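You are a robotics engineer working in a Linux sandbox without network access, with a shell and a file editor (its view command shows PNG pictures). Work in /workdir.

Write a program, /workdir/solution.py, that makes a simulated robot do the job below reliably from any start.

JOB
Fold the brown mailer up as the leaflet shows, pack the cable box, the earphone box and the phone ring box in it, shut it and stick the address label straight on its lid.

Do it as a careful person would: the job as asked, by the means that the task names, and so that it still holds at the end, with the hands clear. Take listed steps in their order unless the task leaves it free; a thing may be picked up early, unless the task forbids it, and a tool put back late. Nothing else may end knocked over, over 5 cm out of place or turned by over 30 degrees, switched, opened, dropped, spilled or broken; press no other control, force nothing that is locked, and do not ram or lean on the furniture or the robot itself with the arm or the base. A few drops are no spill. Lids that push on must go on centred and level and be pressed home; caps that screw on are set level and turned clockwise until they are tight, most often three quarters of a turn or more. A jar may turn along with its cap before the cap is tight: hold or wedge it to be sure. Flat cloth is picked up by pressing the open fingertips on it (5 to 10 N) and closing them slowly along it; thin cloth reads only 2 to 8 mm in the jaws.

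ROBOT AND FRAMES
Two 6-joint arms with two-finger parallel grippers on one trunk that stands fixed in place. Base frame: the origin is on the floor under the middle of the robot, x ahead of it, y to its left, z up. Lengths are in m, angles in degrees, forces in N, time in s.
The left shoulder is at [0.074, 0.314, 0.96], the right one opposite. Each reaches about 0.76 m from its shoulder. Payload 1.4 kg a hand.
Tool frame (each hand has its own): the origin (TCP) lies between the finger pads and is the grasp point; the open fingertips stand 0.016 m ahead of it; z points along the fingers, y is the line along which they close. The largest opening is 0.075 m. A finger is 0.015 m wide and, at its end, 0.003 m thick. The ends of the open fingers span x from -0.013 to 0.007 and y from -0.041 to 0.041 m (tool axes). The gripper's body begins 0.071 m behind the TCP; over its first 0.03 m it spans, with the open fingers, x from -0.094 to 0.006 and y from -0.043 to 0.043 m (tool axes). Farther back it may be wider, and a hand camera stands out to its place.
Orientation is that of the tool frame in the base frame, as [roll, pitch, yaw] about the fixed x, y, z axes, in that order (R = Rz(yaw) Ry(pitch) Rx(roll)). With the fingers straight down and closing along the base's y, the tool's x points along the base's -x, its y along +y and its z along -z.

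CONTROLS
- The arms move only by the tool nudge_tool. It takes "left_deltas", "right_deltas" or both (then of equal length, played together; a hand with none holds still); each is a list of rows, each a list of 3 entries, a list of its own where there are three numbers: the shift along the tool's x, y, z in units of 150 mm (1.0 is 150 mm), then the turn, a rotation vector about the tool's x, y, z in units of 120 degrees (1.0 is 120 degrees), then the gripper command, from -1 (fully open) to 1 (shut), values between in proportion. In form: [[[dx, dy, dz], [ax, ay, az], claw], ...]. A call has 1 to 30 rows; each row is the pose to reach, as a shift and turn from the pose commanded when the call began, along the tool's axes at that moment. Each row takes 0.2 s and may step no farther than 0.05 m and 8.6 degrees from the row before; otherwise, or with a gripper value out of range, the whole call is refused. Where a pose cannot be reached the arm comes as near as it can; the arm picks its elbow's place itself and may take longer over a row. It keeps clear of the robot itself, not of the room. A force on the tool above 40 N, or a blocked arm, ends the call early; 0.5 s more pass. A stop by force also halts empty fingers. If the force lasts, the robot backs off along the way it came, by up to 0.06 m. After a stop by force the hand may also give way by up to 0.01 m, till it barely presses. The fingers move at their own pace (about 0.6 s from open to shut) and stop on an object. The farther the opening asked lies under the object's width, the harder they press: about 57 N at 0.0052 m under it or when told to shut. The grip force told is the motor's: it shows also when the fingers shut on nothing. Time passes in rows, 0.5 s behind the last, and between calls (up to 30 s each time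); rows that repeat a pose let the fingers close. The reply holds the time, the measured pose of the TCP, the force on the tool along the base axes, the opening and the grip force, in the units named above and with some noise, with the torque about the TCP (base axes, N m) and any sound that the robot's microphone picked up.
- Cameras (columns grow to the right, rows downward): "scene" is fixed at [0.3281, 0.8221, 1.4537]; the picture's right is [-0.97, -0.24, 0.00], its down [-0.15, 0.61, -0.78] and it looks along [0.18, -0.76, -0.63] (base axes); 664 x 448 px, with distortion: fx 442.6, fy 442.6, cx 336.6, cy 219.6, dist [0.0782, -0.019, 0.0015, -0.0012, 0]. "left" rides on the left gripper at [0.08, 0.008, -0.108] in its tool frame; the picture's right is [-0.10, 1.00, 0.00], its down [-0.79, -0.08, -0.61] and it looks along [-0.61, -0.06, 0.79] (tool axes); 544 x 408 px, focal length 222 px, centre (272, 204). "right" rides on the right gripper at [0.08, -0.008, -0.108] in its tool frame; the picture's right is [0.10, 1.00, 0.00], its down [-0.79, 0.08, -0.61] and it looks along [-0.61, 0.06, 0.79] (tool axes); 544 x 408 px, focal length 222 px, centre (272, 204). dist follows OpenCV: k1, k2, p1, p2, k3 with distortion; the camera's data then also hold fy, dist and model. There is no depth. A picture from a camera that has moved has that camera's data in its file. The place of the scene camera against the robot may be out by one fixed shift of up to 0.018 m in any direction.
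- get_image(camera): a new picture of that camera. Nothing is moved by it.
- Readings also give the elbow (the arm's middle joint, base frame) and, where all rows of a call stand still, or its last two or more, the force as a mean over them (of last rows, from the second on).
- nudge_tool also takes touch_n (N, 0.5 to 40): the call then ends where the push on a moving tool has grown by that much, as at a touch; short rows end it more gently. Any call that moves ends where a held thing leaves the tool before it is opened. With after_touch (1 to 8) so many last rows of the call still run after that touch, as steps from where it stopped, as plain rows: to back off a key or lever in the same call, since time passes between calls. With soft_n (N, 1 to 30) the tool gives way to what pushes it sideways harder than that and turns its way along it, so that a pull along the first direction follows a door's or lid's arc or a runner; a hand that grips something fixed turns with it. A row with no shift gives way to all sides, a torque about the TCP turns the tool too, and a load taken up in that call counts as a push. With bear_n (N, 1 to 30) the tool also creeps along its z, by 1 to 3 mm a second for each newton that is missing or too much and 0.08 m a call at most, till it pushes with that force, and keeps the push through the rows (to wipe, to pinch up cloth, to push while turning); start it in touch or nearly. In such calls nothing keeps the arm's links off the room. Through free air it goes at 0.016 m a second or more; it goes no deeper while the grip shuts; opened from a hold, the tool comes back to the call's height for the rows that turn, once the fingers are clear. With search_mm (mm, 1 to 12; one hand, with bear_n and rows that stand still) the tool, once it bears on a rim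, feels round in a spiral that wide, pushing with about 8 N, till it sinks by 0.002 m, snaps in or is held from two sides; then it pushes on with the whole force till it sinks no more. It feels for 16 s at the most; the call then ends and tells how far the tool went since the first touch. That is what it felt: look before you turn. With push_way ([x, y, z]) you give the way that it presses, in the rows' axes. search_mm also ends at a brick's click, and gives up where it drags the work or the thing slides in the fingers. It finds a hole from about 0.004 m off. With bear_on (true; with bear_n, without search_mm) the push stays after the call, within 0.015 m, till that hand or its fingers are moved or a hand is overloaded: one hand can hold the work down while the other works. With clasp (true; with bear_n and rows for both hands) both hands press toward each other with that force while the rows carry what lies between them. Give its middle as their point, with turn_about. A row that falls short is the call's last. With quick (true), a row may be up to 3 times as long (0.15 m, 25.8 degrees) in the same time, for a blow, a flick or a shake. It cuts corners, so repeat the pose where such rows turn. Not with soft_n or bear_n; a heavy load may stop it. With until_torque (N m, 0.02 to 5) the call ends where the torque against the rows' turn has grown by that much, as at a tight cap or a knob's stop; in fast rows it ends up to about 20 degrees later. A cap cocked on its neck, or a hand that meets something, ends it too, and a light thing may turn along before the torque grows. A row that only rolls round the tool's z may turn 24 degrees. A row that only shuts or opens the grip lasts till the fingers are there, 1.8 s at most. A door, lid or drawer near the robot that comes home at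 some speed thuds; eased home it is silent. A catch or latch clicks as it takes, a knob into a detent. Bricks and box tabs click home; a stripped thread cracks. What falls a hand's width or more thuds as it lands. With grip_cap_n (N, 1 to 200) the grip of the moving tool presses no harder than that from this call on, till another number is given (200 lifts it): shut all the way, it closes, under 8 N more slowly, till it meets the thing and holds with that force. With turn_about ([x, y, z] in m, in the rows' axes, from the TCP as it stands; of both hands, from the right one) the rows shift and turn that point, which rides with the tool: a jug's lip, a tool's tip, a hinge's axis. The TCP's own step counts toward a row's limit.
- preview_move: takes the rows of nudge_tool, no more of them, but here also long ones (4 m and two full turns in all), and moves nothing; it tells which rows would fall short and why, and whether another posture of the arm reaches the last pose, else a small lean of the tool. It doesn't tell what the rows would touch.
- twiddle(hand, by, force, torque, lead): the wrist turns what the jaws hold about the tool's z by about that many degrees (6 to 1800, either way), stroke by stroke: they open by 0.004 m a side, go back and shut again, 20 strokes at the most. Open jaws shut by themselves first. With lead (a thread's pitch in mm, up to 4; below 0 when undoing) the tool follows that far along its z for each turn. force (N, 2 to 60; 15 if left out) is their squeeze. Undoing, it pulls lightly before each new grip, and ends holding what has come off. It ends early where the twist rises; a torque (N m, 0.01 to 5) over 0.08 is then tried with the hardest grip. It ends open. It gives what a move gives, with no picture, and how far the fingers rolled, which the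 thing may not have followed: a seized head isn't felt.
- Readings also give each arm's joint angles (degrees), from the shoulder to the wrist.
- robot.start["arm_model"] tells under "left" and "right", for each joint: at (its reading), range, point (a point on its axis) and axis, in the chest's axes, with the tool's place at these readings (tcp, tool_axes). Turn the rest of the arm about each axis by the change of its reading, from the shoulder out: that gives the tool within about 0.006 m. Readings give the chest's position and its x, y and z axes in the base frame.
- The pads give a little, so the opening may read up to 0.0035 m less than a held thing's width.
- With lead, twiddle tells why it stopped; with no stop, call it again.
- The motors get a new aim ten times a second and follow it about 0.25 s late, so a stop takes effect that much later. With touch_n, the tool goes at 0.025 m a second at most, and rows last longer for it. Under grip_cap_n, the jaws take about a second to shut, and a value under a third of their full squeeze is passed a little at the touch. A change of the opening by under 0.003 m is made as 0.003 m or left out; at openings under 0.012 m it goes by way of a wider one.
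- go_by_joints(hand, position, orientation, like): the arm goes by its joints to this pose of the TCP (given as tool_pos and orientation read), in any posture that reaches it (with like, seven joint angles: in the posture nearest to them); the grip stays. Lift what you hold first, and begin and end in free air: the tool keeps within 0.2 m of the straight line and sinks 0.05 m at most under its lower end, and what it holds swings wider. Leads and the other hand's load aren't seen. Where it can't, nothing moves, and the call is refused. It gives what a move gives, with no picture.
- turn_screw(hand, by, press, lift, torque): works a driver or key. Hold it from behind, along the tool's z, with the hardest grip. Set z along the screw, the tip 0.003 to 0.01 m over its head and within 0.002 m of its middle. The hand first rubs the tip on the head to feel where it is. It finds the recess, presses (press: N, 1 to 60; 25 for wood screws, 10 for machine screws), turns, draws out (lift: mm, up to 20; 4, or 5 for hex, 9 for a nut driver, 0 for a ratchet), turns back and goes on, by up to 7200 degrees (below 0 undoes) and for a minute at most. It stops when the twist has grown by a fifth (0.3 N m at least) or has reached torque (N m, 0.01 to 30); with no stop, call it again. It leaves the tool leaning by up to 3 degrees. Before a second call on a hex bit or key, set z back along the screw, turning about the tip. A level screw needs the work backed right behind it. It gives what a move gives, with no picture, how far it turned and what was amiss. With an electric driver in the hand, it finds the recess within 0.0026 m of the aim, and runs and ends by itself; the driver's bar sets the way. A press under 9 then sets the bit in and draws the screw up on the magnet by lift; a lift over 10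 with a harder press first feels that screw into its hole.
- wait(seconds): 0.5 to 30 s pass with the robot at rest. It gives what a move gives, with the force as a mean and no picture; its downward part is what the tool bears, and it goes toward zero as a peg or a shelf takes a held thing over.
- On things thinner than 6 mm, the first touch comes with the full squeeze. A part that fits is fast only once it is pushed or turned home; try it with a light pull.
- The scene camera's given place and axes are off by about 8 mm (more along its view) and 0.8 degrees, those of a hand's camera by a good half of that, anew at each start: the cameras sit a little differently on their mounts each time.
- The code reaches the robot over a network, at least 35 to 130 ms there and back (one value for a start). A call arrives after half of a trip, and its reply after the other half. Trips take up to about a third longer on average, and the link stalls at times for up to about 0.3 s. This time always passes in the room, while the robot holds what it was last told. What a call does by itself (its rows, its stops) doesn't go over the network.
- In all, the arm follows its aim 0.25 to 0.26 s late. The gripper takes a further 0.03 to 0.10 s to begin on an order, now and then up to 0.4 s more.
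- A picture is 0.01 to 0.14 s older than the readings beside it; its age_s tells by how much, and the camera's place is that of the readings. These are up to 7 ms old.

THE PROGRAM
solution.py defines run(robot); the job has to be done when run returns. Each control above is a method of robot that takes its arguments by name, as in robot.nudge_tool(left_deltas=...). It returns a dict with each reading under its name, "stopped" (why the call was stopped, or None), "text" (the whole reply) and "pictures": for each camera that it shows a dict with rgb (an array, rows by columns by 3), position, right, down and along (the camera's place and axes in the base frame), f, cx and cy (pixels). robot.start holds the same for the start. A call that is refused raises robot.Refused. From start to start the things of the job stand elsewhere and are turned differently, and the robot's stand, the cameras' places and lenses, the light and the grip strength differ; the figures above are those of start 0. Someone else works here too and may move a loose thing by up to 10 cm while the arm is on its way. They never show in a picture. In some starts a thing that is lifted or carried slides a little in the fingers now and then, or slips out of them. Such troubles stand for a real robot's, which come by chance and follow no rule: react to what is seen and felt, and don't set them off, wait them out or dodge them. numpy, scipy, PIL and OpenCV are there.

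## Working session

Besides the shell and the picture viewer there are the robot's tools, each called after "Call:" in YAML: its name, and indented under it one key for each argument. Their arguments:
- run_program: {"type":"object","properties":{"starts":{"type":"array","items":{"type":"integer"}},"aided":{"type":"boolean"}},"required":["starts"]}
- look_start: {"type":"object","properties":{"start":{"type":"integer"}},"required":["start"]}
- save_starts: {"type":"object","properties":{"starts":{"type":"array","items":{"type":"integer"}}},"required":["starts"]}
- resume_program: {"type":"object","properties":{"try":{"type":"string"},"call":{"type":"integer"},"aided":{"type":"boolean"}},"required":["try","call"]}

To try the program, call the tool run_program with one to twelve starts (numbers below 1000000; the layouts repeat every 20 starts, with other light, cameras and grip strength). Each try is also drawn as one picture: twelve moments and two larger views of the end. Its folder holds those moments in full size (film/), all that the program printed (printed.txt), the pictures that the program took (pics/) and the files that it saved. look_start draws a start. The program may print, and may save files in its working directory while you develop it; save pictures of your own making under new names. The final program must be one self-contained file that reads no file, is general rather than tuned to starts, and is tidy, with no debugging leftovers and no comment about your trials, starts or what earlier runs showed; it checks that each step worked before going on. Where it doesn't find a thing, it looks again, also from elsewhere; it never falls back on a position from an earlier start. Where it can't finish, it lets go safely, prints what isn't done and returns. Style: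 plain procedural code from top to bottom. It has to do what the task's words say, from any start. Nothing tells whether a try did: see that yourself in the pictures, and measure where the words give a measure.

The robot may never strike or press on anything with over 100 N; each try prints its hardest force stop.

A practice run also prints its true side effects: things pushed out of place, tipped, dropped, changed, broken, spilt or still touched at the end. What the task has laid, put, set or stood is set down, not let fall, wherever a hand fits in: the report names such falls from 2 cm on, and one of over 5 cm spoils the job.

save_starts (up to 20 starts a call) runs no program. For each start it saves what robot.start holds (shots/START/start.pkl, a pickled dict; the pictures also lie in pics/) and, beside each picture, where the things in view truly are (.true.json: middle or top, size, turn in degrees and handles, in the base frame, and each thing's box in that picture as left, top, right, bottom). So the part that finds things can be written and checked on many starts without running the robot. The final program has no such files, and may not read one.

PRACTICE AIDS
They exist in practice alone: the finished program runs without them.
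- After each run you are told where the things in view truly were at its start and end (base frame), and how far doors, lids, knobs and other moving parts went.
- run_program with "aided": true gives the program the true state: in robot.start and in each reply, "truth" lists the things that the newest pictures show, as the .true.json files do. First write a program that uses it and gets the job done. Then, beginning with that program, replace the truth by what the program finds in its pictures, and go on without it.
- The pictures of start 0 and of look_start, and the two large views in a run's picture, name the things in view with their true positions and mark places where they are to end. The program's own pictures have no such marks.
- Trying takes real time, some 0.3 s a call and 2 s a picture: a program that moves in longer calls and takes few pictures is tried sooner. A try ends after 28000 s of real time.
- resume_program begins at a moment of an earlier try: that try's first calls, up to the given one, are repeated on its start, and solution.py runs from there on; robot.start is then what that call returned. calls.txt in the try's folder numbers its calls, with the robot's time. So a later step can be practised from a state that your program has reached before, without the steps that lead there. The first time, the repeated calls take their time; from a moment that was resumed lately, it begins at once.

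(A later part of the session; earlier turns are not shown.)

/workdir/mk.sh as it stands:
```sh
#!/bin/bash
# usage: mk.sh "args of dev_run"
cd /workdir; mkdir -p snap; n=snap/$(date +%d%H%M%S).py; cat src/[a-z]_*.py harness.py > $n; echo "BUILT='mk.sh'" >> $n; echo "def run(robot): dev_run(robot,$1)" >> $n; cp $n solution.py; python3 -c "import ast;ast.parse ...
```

```bash
cd /workdir; wc -l src/*.py harness.py mk.sh; cat src/a_arm.py
```

```text
  139 src/a_arm.py
  212 src/b_see.py
  100 src/c_move.py
   59 src/d_look.py
   41 src/e_hold.py
  190 src/f_walls.py
   59 src/g_pack.py
  100 src/h_lid.py
    6 src/i_run.py
   89 harness.py
    3 mk.sh
  998 total
"""Fold the brown mailer, pack three boxes in it, shut it and stick the address label on its lid.

Lengths are in mm, angles in degrees and forces in N. Hand poses are given in a work frame that stands on
the table under the thing in hand. For the mailer its X points right and its Y to the back wall.
"""
import itertools
import re
from types import SimpleNamespace
import cv2
import numpy as np
from scipy.ndimage import gaussian_filter1d, map_coordinates
from scipy.optimize import least_squares
from scipy.spatial.transform import Rotation
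X,Y,Z=np.eye(3)
HANDS=('left','right')
SIDE={'left':-1,'right':1}
OTHER={'left':'right','right':'left'}
TABLE_TOP=750.
"# Everything that is known about the robot and the scene."
S=SimpleNamespace()
class Trouble(Exception):
    """A step did not work."""
"## Arms"
JOINT_AXES=np.array([Z,Y,Y,Y,-Z,X])
JOINT_POINTS=np.array([(60,0,919),(80,0,960),(80,0,1224),(325,0,1284),(399,0,1284),(434,0,1284.)])
JOINT_ZERO=np.array([0,0,90,0,90,0.])
JOINT_LOW=np.array([-148,-88,2,-88,2,-118.])
JOINT_HIGH=np.array([173,118,175,88,178,118.])
"# N mm per radian."
JOINT_STIFFNESS=np.array([80,80,80,10,10,10.])*1000
DOWN=np.diag([-1.,1,-1])
"# Points of the hand: between the fingertips and between the pads."
TIP=np.array([0,0,16.])
PAD=np.array([0,0,4.])
def unit(v): return v/(np.linalg.norm(v,axis=-1,keepdims=True)+1e-12)
def rot(axis,degrees):
    """Rotation matrix for a turn about a unit axis."""
    x,y,z=axis; k=np.array([[0,-z,y],[z,0,-x],[-y,x,0.]]); t=np.radians(degrees)
    return np.eye(3)+np.sin(t)*k+(1-np.cos(t))*k@k
def arm(h,q):
    """Pose of the tool at joint angles q, with each joint's place, axis and link orientation."""
    s=SIDE[h]; R,t=np.eye(3),-300.*s*Y; places,axes,links=[],[],[]
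    for i,(axis,point) in enumerate(zip(JOINT_AXES,JOINT_POINTS)):
        axis=axis*(s if i in(0,4,5) else 1); places.append(R@point+t); axes.append(R@axis)
        R=R@rot(axis,q[i]-JOINT_ZERO[i]); t=places[-1]-R@point; links.append(R)
    return R@[565.3,0,1240]+t,R@np.array([Z,Y,-X]),np.array(places),np.array(axes),links
def joints(h,p,R):
    """Joint angles, elbow up, for a pose of the tool, or None where it is too far."""
    s=SIDE[h]; z=R[:,2]; wrist=p-44*R[:,0]-166.3*z-[60,-300*s,960]
    turn=np.arctan2(wrist[1],wrist[0]); out=np.array([np.cos(turn),np.sin(turn),0]); across=np.array([-out[1],out[0],0])
    link=unit(z-across*(z@across)); wrist=wrist-74*link; r,height=wrist@out-20,wrist[2]
    upper,fore,far=264,np.hypot(245,60),np.hypot(r,height)
    if far>=upper+fore: return None
    q2=np.pi/2-np.arctan2(height,r)-np.arccos(np.clip((upper**2+far**2-fore**2)/(2*upper*far),-1,1))
    slope=np.arctan2(60,245)-np.arctan2(height-upper*np.cos(q2),r-upper*np.sin(q2))
    q4=(np.arctan2(-link[2],link@out)-slope+np.pi)%(2*np.pi)-np.pi
    x=np.cross(across,link); q6=s*np.arctan2(R[:,0]@np.cross(z,x),R[:,0]@x)
    return np.degrees([s*turn,q2,slope-q2+np.pi/2,q4,np.pi/2-s*np.arcsin(np.clip(z@across,-1,1)),q6])
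def slack(h,p,R):
    """How far the joints are from their limits at this pose, and the elbow from being straight."""
    q=joints(h,p,R)
    return -99 if q is None else min(*(q-JOINT_LOW),*(JOINT_HIGH-q),(q[2]-13.8)**2/150)
def read_pose(h,reading): return 1000*np.array(reading[h+'_tool_pos']),Rotation.from_euler('xyz',reading[h+'_orientation'],degrees=True).as_matrix()
"## Shapes"
"# Blocks round the right arm as (link, x from, x to, y from, y to, z from, z to); the first three follow the opening."
ARM_BLOCKS=np.array([(0,-15,8,-42,42,-10,16),(0,-50,8,-52,52,-40,-10),(0,-92,8,-62,62,-72,-48),(0,-96,8,-44,44,-103,-70),(0,-74,-14,-28,28,-190,-100),(0,62,100,-28,12,-140,-88),(0,0,70,-16,6,-125,-105),(1,-28,45,-26,26,-26,26),(2,-25,103,-28,28,-25,88),(3,0,280,-38,40,25,95),(4,-40,40,-42,42,0,300)],float)
"# A finger's sections as (z, x of its sloping side, thickness); its straight side is at x = 6.5."
FINGER_SECTIONS=np.array([(-70,-80,24),(-53,-62,22),(-43,-53,18.5),(-33,-44,14.5),(-24,-36,10.5),(-15.5,-29,7),(-8,-23,5.2),(-1,-16.8,4.3),(5,-11.4,3.6),(10,-6.9,3.3),(13,-1.5,3.2),(16,1,3.2)])
def finger_points():
    """Points spread over the finger on the side of +y, with the jaws shut."""
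    points=[]
    for z in np.arange(16,-70,-2.5):
        x0,thick=[np.interp(z,FINGER_SECTIONS[:,0],c) for c in FINGER_SECTIONS.T[1:]]
        for x in np.linspace(x0,6.5,int((6.5-x0)/4)+2): points+=[(x,0,z),(x,thick*(.35+.65*(x-x0)/(6.5-x0)),z)]
    return np.array(points)
FINGER=finger_points()
def arm_blocks(h,p,R,width):
    """Centres, axes and half sizes of the blocks round an arm."""
    p,R,places,_,links=arm(h,joints(h,p,R)); mirror=np.diag([1,SIDE[h],1]); link=ARM_BLOCKS[:,0].astype(int)
    spans=ARM_BLOCKS[:,1:].reshape(-1,3,2).copy(); spans[:3,1]-=np.array([-1,1])*(75-width)/2
    axes=(np.array([R,*links[4:0:-1]])@mirror)[link]
    return np.einsum('kij,kj->ki',axes,spans.mean(2))+np.array([p,*places[4:0:-1]])[link],axes,np.diff(spans)[...,0]/2
def blocks(*spans,origin=(0,0,0),R=np.eye(3)):
    """Blocks from their spans along the axes of a frame."""
    spans=np.array(spans,float).reshape(-1,3,2)
    return spans.mean(2)@R.T+origin,np.tile(R,(len(spans),1,1)),np.diff(spans)[...,0]/2
def some(shape,part): return tuple(x[part] for x in shape)
def joined(*shapes): return tuple(np.concatenate(x) for x in zip(*shapes))
def gap(a,b):
    """Least distance between two sets of blocks, by separating axes."""
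    A,B=np.broadcast_arrays(a[1].transpose(0,2,1)[:,None],b[1].transpose(0,2,1)[None])
    axes=np.concatenate([A,B,np.cross(A[:,:,:,None],B[:,:,None]).reshape(*A.shape[:2],9,3)],2)
    length=np.linalg.norm(axes,axis=-1,keepdims=True); axes=np.where(length>1e-3,axes/(length+1e-9),axes[:,:,:1])
    apart=abs(axes@(a[0][:,None]-b[0])[...,None])[...,0]
    return (apart-(abs(axes@a[1][:,None])*a[2][:,None,None]).sum(-1)-(abs(axes@b[1][None])*b[2][None,:,None]).sum(-1)).max(2).min()
TRUNK=blocks((-100,156,-500,500,740,850),(0,135,-365,-235,740,1000),(0,135,235,365,740,1000))
TABLE=blocks((150,1000,-900,900,700,TABLE_TOP))
def mailer_panels():
    """Each panel of the flat mailer: its parent, a point on its hinge, the way it folds up, and its outline."""
    def mirrored(*half): return [*half,*[(-x,y) for x,y in half[::-1]]]
    panels={'base':(None,None,None,mirrored((88.3,-51.5),(88.3,51.5))),'front':('base',(0,-51.5),-X,mirrored((85,-51.5),(85,-109.5))),'back':('base',(0,51.5),X,mirrored((85,51.5),(85,109.3))),'lid':('back',(0,109.3),X,mirrored((77,109.3),(77,209))),'flap':('lid',(0,209),X,mirrored((73.3,209),(72,243),(66,256),(52,261.5)))}
    ear=[(85,108),(105.6,106),(131.3,91.8),(132.5,60.5),(128,54.5),(85,54.5)]
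    wing=[(76.8,203),(126,186.6),(126.5,154.5),(112,135),(99,120.5),(86,113),(76.8,111.5)]
    for h,s in SIDE.items():
        for name,parent,hinge,outline in (('back ear','back',85,ear),('front ear','front',85,[(x,-y) for x,y in ear]),('outer','base',88.3,[(88.3,-53.2),(146.4,-53.2),(146.4,53.2),(88.3,53.2)]),('top',h+' outer',146.4,[(146.4,-49),(153.1,-49),(153.1,49),(146.4,49)]),('inner',h+' top',153.1,[(153.1,-49),(208.6,-46.6),(208.6,46.6),(153.1,49)]),('wing','lid',76.8,wing)):
            panels[h+' '+name]=(parent,(hinge*s,0),-s*Y,[(x*s,y) for x,y in outline])
    return panels
PANELS=mailer_panels()
HINGES=list(PANELS)[1:]
def panel_frames(fold):
    """Place of each panel at the given hinge angles; the base may also rock backward, roll to a side or be up."""
    rock,roll=rot(-X,fold.get('rock',0)),rot(Y,fold.get('roll',0))
    back,side=np.array([0,51.5,1.5]),np.array([88.3*np.sign(fold.get('roll',0)),0,1.5])
    frames={'base':(roll@rock,roll@(back-rock@back-side)+side+fold.get('up',0)*Z)}
    for name in HINGES:
        parent,point,axis,_=PANELS[name]; turn,point=rot(axis,fold.get(name,0)),np.array([*point,1.5]); R,t=frames[parent]
        frames[name]=(R@turn,R@(point-turn@point)+t)
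    return frames
def sides_of(outline):
    """Outward normals and offsets of a convex outline's sides."""
    corners=np.array(outline,float); normals=unit((np.roll(corners,-1,0)-corners)[:,::-1]*[1,-1])
    normals*=np.sign(((corners-corners.mean(0))*normals).sum(1))[:,None]
    return normals,(corners*normals).sum(1)
def outside(points,name):
    """How far points, in a panel's own frame, lie outside its outline."""
    normals,offsets=sides_of(PANELS[name][3])
    return (points[...,:2]@normals.T-offsets).max(-1)
def panel_points(name):
    corners=np.array(PANELS[name][3])
    grid=np.stack(np.meshgrid(*[np.linspace(a,b,int((b-a)/14)+2) for a,b in zip(corners.min(0),corners.max(0))]),-1).reshape(-1,2)
    points=np.vstack([grid[outside(grid,name)<.1],corners,(corners+np.roll(corners,1,0))/2])
    return np.c_[points,np.full(len(points),1.5)]
PANEL_POINTS={name:panel_points(name) for name in PANELS}
def sheet(fold):
    """Points spread over the whole mailer."""
    return np.vstack([PANEL_POINTS[name]@R.T+t for name,(R,t) in panel_frames(fold).items()])
def point_gap(points,shape):
    """Least distance, along their axes, from blocks to points."""
    return (abs((points-shape[0][:,None])@shape[1])-shape[2][:,None]).max(2).min()
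```

```bash
cd /workdir; cat src/b_see.py src/c_move.py
```

```text
"## Cameras"
"# The outer and inner outline of an open finger as its own hand's camera sees it."
FINGER_OUTER=np.array([(6.4,39.6,11.2),(6.5,40.4,6.3),(6.5,41.5,.2),(6.6,42.6,-7),(6.8,44.4,-15.5),(6.9,48,-24),(7,51.9,-33.7),(7.1,55.9,-43.4),(7.2,59.6,-53.1)])
FINGER_INNER=np.array([(3.7,37.3,14.8),(-1.5,36.6,13),(-6.9,36.6,9.9),(-11.4,36.8,5.1),(-16.8,36.8,-1),(-23,37.1,-8.2),(-29.2,37.5,-15.5),(-36.2,37.9,-24),(-43.9,38.4,-32.5)])
def project(picture,pose,points):
    """Pixels at which a camera at this pose sees the points."""
    local=(points-pose[0])@pose[1]; x,y=np.moveaxis(local[...,:2]/np.maximum(local[...,2:],1),-1,0)
    if 'dist' in picture:
        k1,k2,p1,p2,k3=picture['dist']; r=np.minimum(x*x+y*y,2); grow=1+k1*r+k2*r**2+k3*r**3
        x,y=x*grow+2*p1*x*y+p2*(r+2*x*x),y*grow+p1*(r+2*y*y)+2*p2*x*y
    return np.stack([picture['f']*x+picture['cx']-.5,picture.get('fy',picture['f'])*y+picture['cy']-.5],-1)
def given_pose(picture):
    u,_,v=np.linalg.svd(np.array([picture['right'],picture['down'],picture['along']]).T)
    return 1000*np.array(picture['position']),u@v
def shifted(pose,by): return pose[0]+by[:3],Rotation.from_rotvec(by[3:],degrees=True).as_matrix()@pose[1]
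def sample(image,pixels):
    """The image's values at the pixels, and 0 outside it."""
    return map_coordinates(image,[pixels[...,1],pixels[...,0]],order=1)
def peak_offset(before,peak,after): return np.clip(.5*(before-after)/(before-2*peak+after-1e-9),-1,1)
def find_mount(h,picture):
    """Pose of a hand's camera in its tool frame, from the outlines of the open fingers."""
    s=SIDE[h]; right=unit(np.array([.0974*s,.9952,0])); along=np.array([-.6093,.0596*s,.7908]); along=unit(along-right*(along@right))
    drawn=np.array([79.8,-8*s,-107.8]),np.array([right,np.cross(along,right),along]).T
    image=cv2.GaussianBlur(picture['rgb'][...,0]**.7,(0,0),.7); steps=np.linspace(0,8,25)
    points=np.array([np.array([np.interp(steps,range(9),c) for c in outline.T]).T*[1,k,1]-.46*Y for k in(1,-1) for outline in(FINGER_OUTER,FINGER_INNER)])
    def pixels(by): return project(picture,shifted(drawn,by),points)
    normals=unit(np.gradient(pixels(np.zeros(6)),axis=1))[...,::-1]*[1,-1]*np.array([1,-1,-1,1])[:,None,None]
    def contrast(by): at=pixels(by); return np.clip(sample(image,at+1.5*normals)-sample(image,at-1.5*normals),-5,5).sum()
    by=max((np.r_[drawn[1]@shift,0,0,0] for shift in itertools.product(range(-10,11),range(-10,11),(-9,-4.5,0,4.5,9))),key=contrast)
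    for reach in(3,2,2):
        at,t=pixels(by),np.arange(-reach,reach+.01,.25)
        slope=gaussian_filter1d(sample(image,at[:,:,None]+t[:,None]*normals[:,:,None]),2,axis=2,order=1)
        k=slope[...,1:-1].argmax(2)[...,None]+1; near=[np.take_along_axis(slope,k+i,2)[...,0] for i in(-1,0,1)]
        edges=at+normals*(t[k[...,0]]+.25*peak_offset(*near))[...,None]; weight=np.clip(near[1]/.6,0,1)/.3
        def misfit(x): return np.r_[(((pixels(x)-edges)*normals).sum(2)*weight).ravel(),x[:3]/4,x[3:]/.17]
        by=least_squares(misfit,by,loss='soft_l1').x
    return shifted(drawn,by)
def make_view(camera,picture,reading):
    """A picture with its log brightness, its two log colour ratios and the joint angles that go with it."""
    rgb=picture['rgb'].astype(np.float32); log=np.log(cv2.GaussianBlur(rgb,(0,0),.9)+3)
    return SimpleNamespace(camera=camera,picture=picture,light=np.log(rgb.mean(2)+6),red=log[...,0]-log[...,1],yellow=log[...,1]-log[...,2],q={h:joints(h,*read_pose(h,reading)) for h in HANDS},width={h:1000*reading[h+'_gripper_width'] for h in HANDS})
def camera_pose(view,errors=None):
    """Where the view's camera truly is."""
    error=(errors or S.errors)[view.camera]
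    if view.camera=='scene': return shifted(given_pose(view.picture),error)
    p,R=arm(view.camera,view.q[view.camera]+error)[:2]; mount=S.mounts[view.camera]
    return p+R@mount[0],R@mount[1]
"## Fitting shapes to pictures"
def solid(outlines,height,piece=14):
    """Flat convex bodies: their faces as planes, and their edges cut into short pieces."""
    planes,pieces,owners=[],[],[]
    for k,outline in enumerate(outlines):
        normals,offsets=sides_of(outline); faces=[(0,0,1,height),(0,0,-1,0),*np.c_[normals,0*offsets,offsets]]
        planes.append(faces+[faces[0]]*(10-len(faces))); corners=np.array(outline,float)
        edges=[(np.r_[a,z],np.r_[b,z]) for a,b in zip(corners,np.roll(corners,1,0)) for z in(0,height)]
        if height>8: edges+=[(np.r_[a,0],np.r_[a,height]) for a in corners]
        for a,b in edges:
            cuts=np.linspace(a,b,int(np.linalg.norm(b-a)/piece+1.5)); pieces+=zip(cuts,cuts[1:]); owners+=[k]*(len(cuts)-1)
    return SimpleNamespace(planes=np.array(planes,float),pieces=np.array(pieces),owners=np.array(owners))
def moved_planes(planes,R,t):
    normals=planes[...,:3]@R.transpose(0,2,1)
    return np.concatenate([normals,planes[...,3:]+normals@t[...,None]],2)
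def block_planes(shape,pad):
    centres,axes,halves=shape
    return moved_planes(np.concatenate([np.tile(np.r_[np.eye(3),-np.eye(3)],(len(halves),1,1)),np.tile(halves+pad,2)[...,None]],2),axes,centres)
def arm_planes(view):
    """The faces of the robot's parts, which hide what lies behind them."""
    out=[block_planes(TRUNK,0)]
    for h in HANDS:
        p,R=arm(h,view.q[h]+S.errors[h])[:2]; w=view.width[h]/2; own=h==view.camera; pad=1.5 if own else 6
        fingers=np.array([[(1,0,0,6.5+pad),(0,0,1,16+pad),(0,-k,0,pad-w),(0,k,.25,w+7+pad),(-.75,0,.66,12.5+pad),(0,0,-1,72)] for k in(1,-1)])
        out+=[block_planes(some(arm_blocks(h,p,R,75),[3] if own else slice(3,None)),pad),moved_planes(fingers,np.array([R,R]),np.array([p,p]))]
    return np.concatenate(out)
def first_hit(eye,points,planes,shrink=0):
    """Where the rays from the eye through the points first meet a body, in parts of the way to each point."""
    flat=planes.reshape(-1,4).astype(np.float32); rate=(points-eye).astype(np.float32)@flat[:,:3].T+np.float32(1e-9)
    t=((flat[:,3]-shrink-flat[:,:3]@eye).astype(np.float32)/rate).reshape(len(points),*planes.shape[:2]); leaving=(rate>0).reshape(t.shape)
    enter,leave=np.where(leaving,0,t).max(2),np.where(leaving,t,np.inf).min(2)
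    return np.where(enter<leave,enter,np.inf).min(1)
def edge_clues(view,pose,planes,ends,mask,reach,inner):
    """For each piece of edge in view: its number, its normal in the picture, and likely edges along that normal."""
    eye,middle=pose[0],ends.mean(1); pixels=project(view.picture,pose,ends); centre=pixels.mean(1); depth=(middle-eye)@pose[1][:,2]
    along=pixels[:,1]-pixels[:,0]; normal=unit(along)[:,::-1]*[1,-1]; size=np.array(mask.shape[::-1])
    seen=np.flatnonzero((depth>40)&(centre>3).all(1)&(centre<size-4).all(1)&(np.linalg.norm(along,axis=1)>1.5))
    seen=seen[first_hit(eye,middle[seen],planes,.3)>1-1/depth[seen]]
    pixel=normal[seen]@pose[1][:,:2].T*(depth[seen]/view.picture['f'])[:,None]; arms=arm_planes(view)
    def covered(bodies,offsets,limit): return np.array([first_hit(eye,middle[seen]+k*pixel,bodies)<limit for k in offsets])
    left2,left,right,right2=covered(planes,(-2.5,-.3,.3,2.5),9)
    outline=(left&left2&~right&~right2)|(right&right2&~left&~left2)
    keep=(outline|(inner&left&right&left2&right2))&~covered(arms,(-2,2),np.where(outline,1.3,1)).any(0)
    seen,outline=seen[keep],outline[keep]; normal=normal[seen]*np.where(left[keep],1,-1)[:,None]
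    t=np.arange(-reach-4,reach+4.1,.5); line=centre[seen,None,None]+t[:,None,None]*normal[:,None,None]+np.linspace(-.4,.4,5)[:,None]*along[seen,None,None]
    inside,light=sample(mask,line).mean(2),sample(view.light,line).mean(2)
    step=-gaussian_filter1d(inside,2.6,order=1)*3.6*np.clip(np.roll(inside,5,1)+.5,0,1)*np.clip(.5-np.roll(inside,-5,1),0,1)
    shade=np.hypot(gaussian_filter1d(light,1.8,order=1)*25,np.maximum(gaussian_filter1d(light,4)-gaussian_filter1d(light,1.5),0)*25)
    shade=.5*np.tanh(shade)*np.clip(np.minimum(np.roll(inside,6,1),np.roll(inside,-6,1))+.3,0,1)
    strength=np.where(outline[:,None],step,shade); before,peak,after=strength[:,7:-9],strength[:,8:-8],strength[:,9:-7]
    order=np.argsort(np.where((peak>before)&(peak>=after),-peak,0),1)[:,:5]
    offsets=np.take_along_axis(t[8:-8]+.5*peak_offset(before,peak,after),order,1)
    weights=np.take_along_axis(np.where((peak>before)&(peak>=after),np.clip(peak,0,1)**2,0),order,1)
    known=abs(inside[:,abs(t)<5]).mean(1)>.5
    return SimpleNamespace(seen=seen,normal=normal,offsets=offsets,weights=weights,outline=outline&known,noise=np.hypot(.8,view.picture['f']/depth[seen]),centre=centre[seen])
def fit(views,masks,shape,place,start,covariance,reaches,inner=False):
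    """Adjust a shape's parameters, and any camera errors behind them, until its edges lie on those of the pictures.

    place(x) gives the bodies' frames and the views' camera poses. The result also counts the pieces of outline
    that were found and missed, and weighs the evidence of all edges.
    """
    x,prior=start.copy(),np.linalg.inv(covariance); free=np.flatnonzero(np.diag(covariance)>1e-5)
    def edges(R,t): return shape.pieces@R[shape.owners].transpose(0,2,1)+t[shape.owners,None]
    for reach in reaches:
        R,t,poses=place(x); ends,planes=edges(R,t),moved_planes(shape.planes,R,t)
        clues=[edge_clues(view,pose,planes,ends,mask,reach,inner and reach<12) for view,pose,mask in zip(views,poses,masks)]
        def across(x):
            R,t,poses=place(x); middles=edges(R,t).mean(1)
            return np.concatenate([(project(view.picture,pose,middles[c.seen])*c.normal).sum(1) for view,pose,c in zip(views,poses,clues)])
        here=across(x); slopes=np.zeros((len(here),len(x)))
        for k in free: slopes[:,k]=(across(x+.05*np.eye(len(x))[k])-here)/.05
        offsets,weights,outline,noise=[np.concatenate([getattr(c,name) for c in clues]) for name in('offsets','weights','outline','noise')]
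        spread=np.minimum(((slopes@covariance)*slopes).sum(1),(reach/2)**2); change=np.zeros(len(x))
        for cooling in .55**np.arange(9):
            variance=noise**2+cooling*spread; likely=weights*np.exp(-.5*(offsets-(slopes@change)[:,None])**2/variance[:,None])
            share=likely/(likely.sum(1,keepdims=True)+.03); trust=.5/variance
            information=slopes.T@(slopes*(trust*share.sum(1))[:,None])+prior
            change=np.linalg.solve(information,slopes.T@(trust*(share*offsets).sum(1))+prior@(start-x))
        x=x+change
    found=share.sum(1)>.5
    dbg(setattr(S,'clues',(clues,found,slopes@change)))
    evidence=(np.log((likely.sum(1)+.03)/.1)*np.where(outline,1,.5)).sum()-(x-start)@prior@(x-start)
    return SimpleNamespace(x=x,covariance=np.linalg.inv(information),found=(outline&found).sum(),missed=(outline&~found).sum(),evidence=evidence)
CAMERAS=('left','right','scene')
"# How far each camera error may stray between two looks; the joints have some play."
PLAY=np.diag(np.r_[[.25]*12,[.3]*3,[.02]*3]**2)
def fit_thing(views,mask_of,shape,frames,start,doubt,reaches=(14,8,5),inner=False):
    """Fit a thing's parameters together with the cameras' errors; frames(parameters) places its bodies."""
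    n=len(start); covariance=np.zeros((n+18,n+18)); covariance[:n,:n]=np.diag(np.square(doubt)); covariance[n:,n:]=S.doubt+PLAY
    def errors(x): return dict(zip(CAMERAS,x[n:].reshape(3,6)))
    def place(x): return *frames(x[:n]),[camera_pose(view,errors(x)) for view in views]
    result=fit(views,[mask_of(view) for view in views],shape,place,np.r_[start,S.usual],covariance,reaches,inner)
    result.errors,result.doubt,result.x=errors(result.x),result.covariance[n:,n:],result.x[:n]
    result.good=result.found>=6 and result.missed<.3*result.found
    return result
def adopt(result):
    """Work with the camera errors of this fit from now on, and let them correct the usual ones."""
    S.errors=result.errors; gain=S.doubt@np.linalg.inv(S.doubt+PLAY)
    S.usual=S.usual+gain@(np.concatenate([S.errors[c] for c in CAMERAS])-S.usual)
    S.doubt=S.doubt-gain@(S.doubt+PLAY-result.doubt)@gain.T+.03*PLAY
def unhidden(view,mask):
    """The mask, with 0 wherever an arm is in the way."""
    eye,R=camera_pose(view); picture=view.picture; v,u=np.mgrid[4:mask.shape[0]:8,4:mask.shape[1]:8]
    rays=np.c_[(u.ravel()-picture['cx'])/picture['f'],(v.ravel()-picture['cy'])/picture['f'],np.ones(u.size)]@R.T
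    free=np.isinf(first_hit(eye,eye+rays,arm_planes(view))).reshape(u.shape)
    return np.pad(mask*cv2.resize(free*1.,mask.shape[::-1]),1)
def search(views,parts,xs,ys,yaws):
    """The pose (x, y, yaw) on the table at which a pattern of (mask, points, weight) parts is seen best."""
    places=np.array([(x,y,TABLE_TOP) for x in xs for y in ys]); scores=np.zeros((len(yaws),len(places)))
    for view in views:
        pose=camera_pose(view)
        for mask_of,points,weight in parts:
            mask=unhidden(view,cv2.GaussianBlur(mask_of(view),(0,0),1.5))
            for k,yaw in enumerate(yaws):
                pixels=project(view.picture,pose,places[:,None]+points@rot(Z,yaw).T)+1.5
                u,v=np.moveaxis(np.clip(pixels,0,np.array(mask.shape[::-1])-1).astype(int),-1,0); scores[k]+=weight*mask[v,u].mean(1)
    k,i=np.unravel_index(scores.argmax(),scores.shape)
    return np.r_[places[i,:2],yaws[k]]
def around(middle,span,step): return middle+np.arange(-span,span+.1,step)
def patch(length,width,height,n=4):
    """Points over a level rectangle."""
    return np.array([(x*length,y*width,height) for x in np.linspace(-.42,.42,n) for y in np.linspace(-.42,.42,n)])
def border(length,width,height,n=5):
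    """Points along the sides of a level rectangle."""
    return np.array([(x*length,y*width,height) for t in np.linspace(-.4,.4,n) for k in(-.5,.5) for x,y in((t,k),(k,t))])
def block_shape(length,width,height): return solid([[(x*length/2,y*width/2) for x,y in((-1,-1),(1,-1),(1,1),(-1,1))]],height,10)
def standing(x):
    """The frame of a thing at x, y, yaw and height."""
    return rot(Z,x[2])[None],np.array([[x[0],x[1],TABLE_TOP+x[3]]])
"## Colours"
def table_grid(view,height=0,step=5):
    """Points spread over the table's front part, and their pixels."""
    x,y=np.meshgrid(np.arange(120,800,step),np.arange(-650,700,step),indexing='ij'); points=np.stack([x,y,0*x+TABLE_TOP+height],-1)
    return points,project(view.picture,camera_pose(view),points)
def learn_wood(view):
    """Note the table's colour in this camera; all other colours are told from it."""
    pixels=table_grid(view)[1]; red,yellow,light=[sample(image,pixels).ravel() for image in(view.red,view.yellow,view.light)]
    wood=(light>3.9)&(yellow-red>.15); counts,edges=np.histogram(red[wood],np.arange(-.2,.4,.01))
    wood&=abs(red-edges[gaussian_filter1d(counts*1.,1.5).argmax()]-.005)<.03
    S.wood[view.camera]=np.median(red[wood]),np.median(yellow[wood])
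def tint(view): return view.red-S.wood[view.camera][0],view.yellow-S.wood[view.camera][1],cv2.GaussianBlur(view.light,(0,0),.8)
def all_of(*tests): return np.clip(np.minimum.reduce(tests),-1,1)
def card_mask(view):
    """1 where the picture shows card, -1 where it shows something else, and 0 where it is too dark to tell."""
    red,_,light=tint(view)
    return all_of((red-.0425)/.034,(.36-red)/.04)*np.clip((light-3.3)/.4,0,1)
def blue_mask(view):
    red,yellow,_=tint(view)
    return all_of((-.76-red-yellow)/.12)
def orange_mask(view):
    red,yellow,_=tint(view)
    return all_of((red-.22)/.08,(yellow-.6*red+.3)/.1)
def white_mask(view):
    red,yellow,light=tint(view)
    return all_of((-.17-yellow)/.05,np.maximum(np.minimum((red+yellow+.46)/.04,(light-3.95)/.15),(light-4.75)/.15),(red+yellow+.6)/.05)
def label_mask(view):
    _,yellow,light=tint(view)
    return all_of((-.15-yellow)/.06,(cv2.morphologyEx(light,cv2.MORPH_CLOSE,np.ones((3,3)))-4.45)/.2)
def slate_mask(view):
    """The dark, bluish grey of the tray and the feeder."""
    red,yellow,light=tint(view)
    return all_of((-.38-red-yellow)/.06,(4.6-light)/.2)
def paper_mask(view):
    red,yellow,light=tint(view)
    return all_of((red+yellow+.35)/.03,np.maximum((-.1-yellow)/.05,(red-.04)/.03),(light-4.2)/.2)
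"## Moving"
def call(name,**arguments):
    try: reply=getattr(S.robot,name)(**arguments)
    except S.robot.Refused as error: raise Trouble('%s was refused: %s'%(name,error))
    if 'left_tool_pos' in reply: S.reading=reply
    S.clicked=S.clicked or 'click' in str(reply.get('heard'))
    dbg(note(name,reply))
    return reply
def rest(seconds): call('wait',seconds=seconds)
def require(condition,complaint):
    if not condition: raise Trouble(complaint)
def work_at(x,y,yaw): S.place=np.array([x,y,yaw],float)
def work_frame(): return np.r_[S.place[:2],TABLE_TOP],rot(Z,S.place[2])
def hand(heading=0,pitch=0,lean=0):
    """Orientation of a hand that points down and closes along X, then pitched to point back, leant and turned."""
    return rot(Z,90+heading)@rot(X,lean)@rot(Y,-pitch)@DOWN
def fingertip(side,width): return TIP+side*width/2*Y
def levers(h,p,R,tip):
    """Joint angles at a pose in the work frame, and how the point tip shifts and turns with each joint."""
    origin,frame=work_frame(); point=origin+frame@p; q=joints(h,point-frame@R@tip,frame@R)
    if q is None: raise Trouble('the %s hand cannot reach its place'%h)
    places,axes=arm(h,q)[2:4]
    return q,np.cross(axes,point-places)@frame,axes@frame
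def aim(h,p,R,width=None,tip=TIP,force=(0,0,0),moment=(0,0,0)):
    """The command that brings the hand's point tip to p and makes its soft joints push with a force and a moment (N mm)."""
    q,shifts,turns=levers(h,np.array(p,float),R,tip); give=np.degrees((shifts@force+turns@moment)/JOINT_STIFFNESS)
    return SimpleNamespace(command=arm(h,q-S.errors[h]+give)[:2],pose=arm(h,q)[:2],width=width)
def compliance(h,p,R,tip):
    shifts=levers(h,p,R,tip)[1]
    return shifts.T/JOINT_STIFFNESS@shifts
def true_pose(h): return arm(h,joints(h,*read_pose(h,S.reading))+S.errors[h])[:2]
def where(h,tip=TIP):
    """Place of a point of the hand, and the hand's orientation, in the work frame."""
    (p,R),(origin,frame)=true_pose(h),work_frame()
    return (p+R@tip-origin)@frame,frame.T@R
def opening(h): return 1000*S.reading[h+'_gripper_width']
def stand_still(h):
    """Take the hand's measured pose as its command, as the robot does after a stop."""
    pose=read_pose(h,S.reading); S.aims[h]=SimpleNamespace(command=pose,pose=pose,width=S.aims[h].width if h in S.aims else opening(h))
def between(a,b,t):
    turn=Rotation.from_matrix(a[1].T@b[1]).as_rotvec()
    return a[0]+t*(b[0]-a[0]),a[1]@Rotation.from_rotvec(t*turn).as_matrix()
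def angle_between(A,B): return np.degrees(np.arccos(np.clip((np.trace(A.T@B)-1)/2,-1,1)))
def rows_along(last,aims,step):
    """Aims in steps short enough for one row each."""
    rows=[]
    for goal in aims:
        (p0,R0),(p1,R1)=last.command,goal.command; n=int(max(np.linalg.norm(p1-p0)/step,angle_between(R0,R1)/7.5))+1
        width=last.width if goal.width is None else goal.width
        rows+=[SimpleNamespace(command=between(last.command,goal.command,k/n),pose=between(last.pose,goal.pose,k/n),width=width) for k in range(1,n+1)]
        last=rows[-1]
    return rows
def room(h,goal,width,others=(),folds=()):
    """Margins (mm) of an aim: to the joint limits, the trunk, the table, the things on it, other blocks and the mailer."""
    margins=[3*min(slack(h,*goal.command),slack(h,*goal.pose))]
    if margins[0]<0: return margins
    commanded,true=arm_blocks(h,*goal.command,width),arm_blocks(h,*goal.pose,width); body=some(true,slice(2,None)); origin,frame=work_frame()
    margins+=[gap(some(commanded,slice(9)),TRUNK),2*gap(body,TABLE),gap(true,joined(*S.obstacles.values()))]
    return margins+[gap(commanded,other) for other in others]+[2*point_gap(sheet(S.fold|fold)@frame.T+origin,body) for fold in folds]
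def best(options,margins):
    """The option whose least margin is the largest."""
    def score(option):
        try: found=margins(option)
        except Trouble: return -999
        return min(found)+.02*np.minimum(found,40).sum()
    return max(options,key=score)
def delta(start,row):
    (p0,R0),(p,R)=start.command,row.command
    return [((p-p0)@R0/150).tolist(),(Rotation.from_matrix(R0.T@R).as_rotvec(degrees=True)/120).tolist(),float(np.clip(1-row.width/37.5,-1,1))]
def move(paths,step=30,**options):
    """Take one or both hands through their aims."""
    rows={h:rows_along(S.aims[h],aims,step) for h,aims in paths.items()}; restarts=0
    dbg(audit(rows,step))
    while any(rows.values()):
        n=min(30,max(map(len,rows.values())))
        for h in rows:
            rows[h]+=[(rows[h] or[S.aims[h]])[-1]]*(n-len(rows[h]))
            n=next((k for k in range(1,n) if angle_between(S.aims[h].command[1],rows[h][k].command[1])>115),n)
        deltas={h+'_deltas':[delta(S.aims[h],row) for row in rows[h][:n]] for h in rows}
        require('fall short' not in call('preview_move',**deltas)['text'],'a move is out of reach')
        reply=call('nudge_tool',**deltas,**options); stopped=reply['stopped']
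        for h in rows: S.aims[h]=rows[h][n-1]
        if stopped or 'out of reach' in reply['text']:
            for h in rows: stand_still(h)
            restarts+=1; require('left the tool' in str(stopped) and restarts<6,'a move was stopped: %s'%stopped)
            done=re.search(r'row (\d+)',stopped); n=min(n,int(done.group(1))) if done else n
            rows={h:rows_along(S.aims[h],rows[h][n-1:],step+1) for h in rows}
        else: rows={h:rows[h][n:] for h in rows}
def go(h,*aims,**options): move({h:aims},**options)
def settle(h,p,R,width=None,tip=TIP):
    """Bring the hand to a place in spite of its joints' friction; returns what had to be added to the aim."""
    trim=np.zeros(3)
    for last in(False,False,True):
        go(h,aim(h,p+trim,R,width,tip),step=12); miss=p-where(h,tip)[0]
        if last or np.linalg.norm(miss)<2: return trim
        trim=trim+.8*miss
def in_base(h,p,R,width=None):
    origin,frame=work_frame()
    return aim(h,(p-origin)@frame,frame.T@R,width)
def park(*hands,width=None): move({h:[in_base(h,(270,-330*SIDE[h],984),rot(Z,30*SIDE[h])@DOWN,width)] for h in hands},step=45)
```

```bash
cd /workdir; cat src/d_look.py src/e_hold.py
```

```text
"## Looking"
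MAILER=solid([panel[3] for panel in PANELS.values()],3)
FOLDS=['rock','roll','up']+HINGES
def pictures(*cameras):
    views=[make_view(camera,call('get_image',camera=camera)['pictures'][camera],S.reading) for camera in cameras]
    dbg(keep(views))
    return views
def mailer_frames(x):
    turn=rot(Z,x[2]); R,t=map(np.array,zip(*panel_frames(dict(zip(FOLDS,x[3:]))).values()))
    return turn@R,t@turn.T+[*x[:2],TABLE_TOP]
def fit_mailer(views,place,fold,moved=(),shift=6,reaches=(14,8,5)):
    """Fit the mailer from a guess; the hinges that were just moved are the least sure."""
    doubt=[shift,shift,shift/2]+[9 if name in moved else 2.5 if name in HINGES else .6 for name in FOLDS]
    return fit_thing(views,card_mask,MAILER,mailer_frames,np.r_[place,[fold.get(name,0) for name in FOLDS]],doubt,reaches,True)
def search_mailer(views,fold,xs,ys,yaws):
    points=sheet(fold)
    return search(views,[(card_mask,points[::len(points)//110],1)],xs,ys,yaws)
def look(expected={},*others):
    """Measure the mailer's place and folds, which are expected to be as given, or else as in one of the others."""
    views=pictures(*CAMERAS); folds=[S.fold|expected|other for other in({},*others)]
    def likeliest(guesses,*loose):
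        results=[fit_mailer(views,place,fold,expected,*loose) for place,fold in guesses]
        return max(results,key=lambda result:result.evidence+8*(result is results[0]))
    result=likeliest([(S.place,fold) for fold in folds])
    if not result.good:
        x,y,yaw=S.place; guesses=[(search_mailer(views,fold,around(x,120,12),around(y,120,12),around(yaw,42,7)),fold) for fold in folds]
        result=likeliest([(S.place,folds[0])]+guesses,12,(24,14,8,5))
        for name in('back','lid','front',*expected):
            fold=dict(zip(FOLDS,result.x[3:]))
            if not result.good: result=likeliest([(result.x[:3],fold|{name:fold[name]+turn}) for turn in(0,-12,12,-24,24)])
    dbg(judge(result,views))
    require(result.good,'the mailer was not seen clearly')
    adopt(result); work_at(*result.x[:3]); S.fold=dict(zip(FOLDS,result.x[3:]))|{'roll':0,'up':0}
    if S.fold['rock']<8: S.fold['rock']=0
    for h in S.grips: note_grip(h,S.grips[h][0])
def locate(name,h,finder):
    """Look for a thing from one place after another."""
    for x,y,turn in((270,330,30),(300,360,-10),(330,220,-30),(350,440,30),(330,120,0)):
        go(h,in_base(h,(x,-y*SIDE[h],984),rot(Z,turn*SIDE[h])@DOWN),step=45); result=finder(pictures(h,'scene'))
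        dbg(judge_thing(name,result))
        if result.good: return result
    raise Trouble('the %s was not found'%name)
def find_blank(views): return fit_mailer(views,search_mailer(views,{},range(200,520,12),range(-170,180,12),around(-90,60,6)),{},(),12,(24,14,8,5))
def find_block(views,mask_of,size,foot,xs,ys,yaws):
    """Search a part of the table for a block of one colour, and measure its x, y, yaw and height above the table."""
    length,width,height=size; top=foot+height
    guess=search(views,[(mask_of,patch(length,width,top),1),(mask_of,border(length+26,width+26,top),-.7)],xs,ys,yaws)
    return fit_thing(views,mask_of,block_shape(*size),standing,np.r_[guess,foot],[8,8,10,1.5],(10,6,4))
def find_label(views): return find_block(views,label_mask,(56,78,1),74,range(280,620,9),range(-560,-180,9),around(-90,30,15))
def find_tray(views):
    guess=search(views,[(slate_mask,border(230,130,8),1),(slate_mask,border(285,185,8),-1)],range(220,660,14),range(130,560,14),range(0,180,10))
    return fit_thing(views,slate_mask,block_shape(250,150,14),standing,np.r_[guess,0],[12,12,8,.5],(18,10,6))
def leaning(x):
    """The frame of the leaflet at x, y and yaw."""
    return (rot(Z,x[2])@rot(X,60))[None],np.array([[x[0],x[1],TABLE_TOP]])
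def find_leaflet(views):
    inside,beyond=[(border(420+grow,297+grow,0,8)+148*Y)@rot(X,60).T for grow in(-30,40)]
    guess=search(views,[(paper_mask,inside,1),(paper_mask,beyond,-1)],range(480,820,14),range(-260,260,14),around(-90,18,6))
    return fit_thing(views,paper_mask,solid([[(-210,0),(210,0),(210,297),(-210,297)]],2,20),leaning,guess,[15,15,5],(18,10,6))
"## Touching and holding the mailer"
def frames_at(fold): return panel_frames(S.fold|fold)
def on(name,x,y,z=1.5,fold={}):
    """A point of a panel, given as it lies in the flat mailer."""
    R,t=frames_at(fold)[name]
    return R@(x,y,z)+t
def touch(h,name,spot,fold,R,push,width=0,tip=TIP,away=0,drag=0,face=1):
    """The aim that lays a finger against a panel's outside (or inside, face -1) at the given folds, and pushes."""
    axes,origin=frames_at(fold)[name]; out=-face*axes[:,2]; p=axes@(*spot,0)+origin+np.arange(50)[:,None]*out
    fingers=np.vstack([(FINGER+width/2*Y)*[1,k,1] for k in(-1,1) if k*tip[1]>=0]); local=(p[:,None]+(fingers-tip)@R.T-origin)@axes
    free=np.argmin(((face*(local[...,2]-1.5)>-1.5)&(outside(local,name)<0)).any(1))
    return aim(h,p[free]+away*out,R,width,tip,drag-push*out)
def pin(h,spots,push,pull,path,folds,twist=0,high=90,headings=(0,45,90)):
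    """Press the card to the table at a spot (x, y, opening) that is clear of the other hand's path and of the folds to come."""
    s=SIDE[h]; others=[arm_blocks(OTHER[h],*goal.command,0) for goal in path if slack(OTHER[h],*goal.command)>-20]; force=(*pull,-push)
    options=[(np.array([x,y,3.]),hand(heading*s,pitch),width) for x,y,width in spots for heading in headings for pitch in(5,10,15,25,35)]
    p,R,width=best(options,lambda o:room(h,aim(h,o[0],o[1],force=force),o[2],others,folds))
    go(h,aim(h,p+high*Z-50*R[:,2]*[1,1,0],R,width),aim(h,p+12*Z,R),step=40); go(h,aim(h,p,R,force=-3*Z),step=4)
    go(h,aim(h,where(h)[0],R,force=force,moment=twist*Z),step=12)
def unpin(h):
    p,R=where(h); go(h,aim(h,p+3*Z,R),aim(h,p+80*Z-50*R[:,2]*[1,1,0],R),step=25)
def note_grip(h,name):
    """Remember how the hand sits on the panel that it holds."""
    (p,R),(axes,origin)=where(h,PAD),frames_at({})[name]; S.grips[h]=name,(p-origin)@axes,axes.T@R
def holding(h,fold={},force=(0,0,0),moment=(0,0,0)):
    """The aim that keeps the hand's hold on its panel at the given folds."""
    name,p,R=S.grips[h]; axes,origin=frames_at(fold)[name]
    return aim(h,axes@p+origin,axes@R,None,PAD,force,moment)
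def wall_grip(h,width,back=0,fold={}):
    """The aim at which a hand takes the front wall near its own end."""
    s=SIDE[h]; z=rot(Z,38*s)@Y; x=-s*np.cross(Z,z); R=frames_at(fold)['front'][0]@np.array([x,np.cross(z,x),z]).T
    return aim(h,on('front',50*s,-96,1.5,fold)-back*R[:,2],R,width,PAD)
def take_wall(h):
    if h in S.grips: return
    go(h,wall_grip(h,50,75),step=25); look(); go(h,wall_grip(h,50,60),wall_grip(h,50),step=25); go(h,*[wall_grip(h,0)]*3)
    require(1.2<opening(h)<5,'the front wall is not between the fingers')
    axes,origin=frames_at({})['front']; p,R=wall_grip(h,0).pose; base,frame=work_frame()
    S.grips[h]='front',((p+R@PAD-base)@frame-origin)@axes,(frame@axes).T@R
def free_wall(h):
    if h in S.grips:
        del S.grips[h]; p,R=where(h); go(h,*[aim(h,p,R,40)]*2,aim(h,p-75*R[:,2],R),step=20)
```

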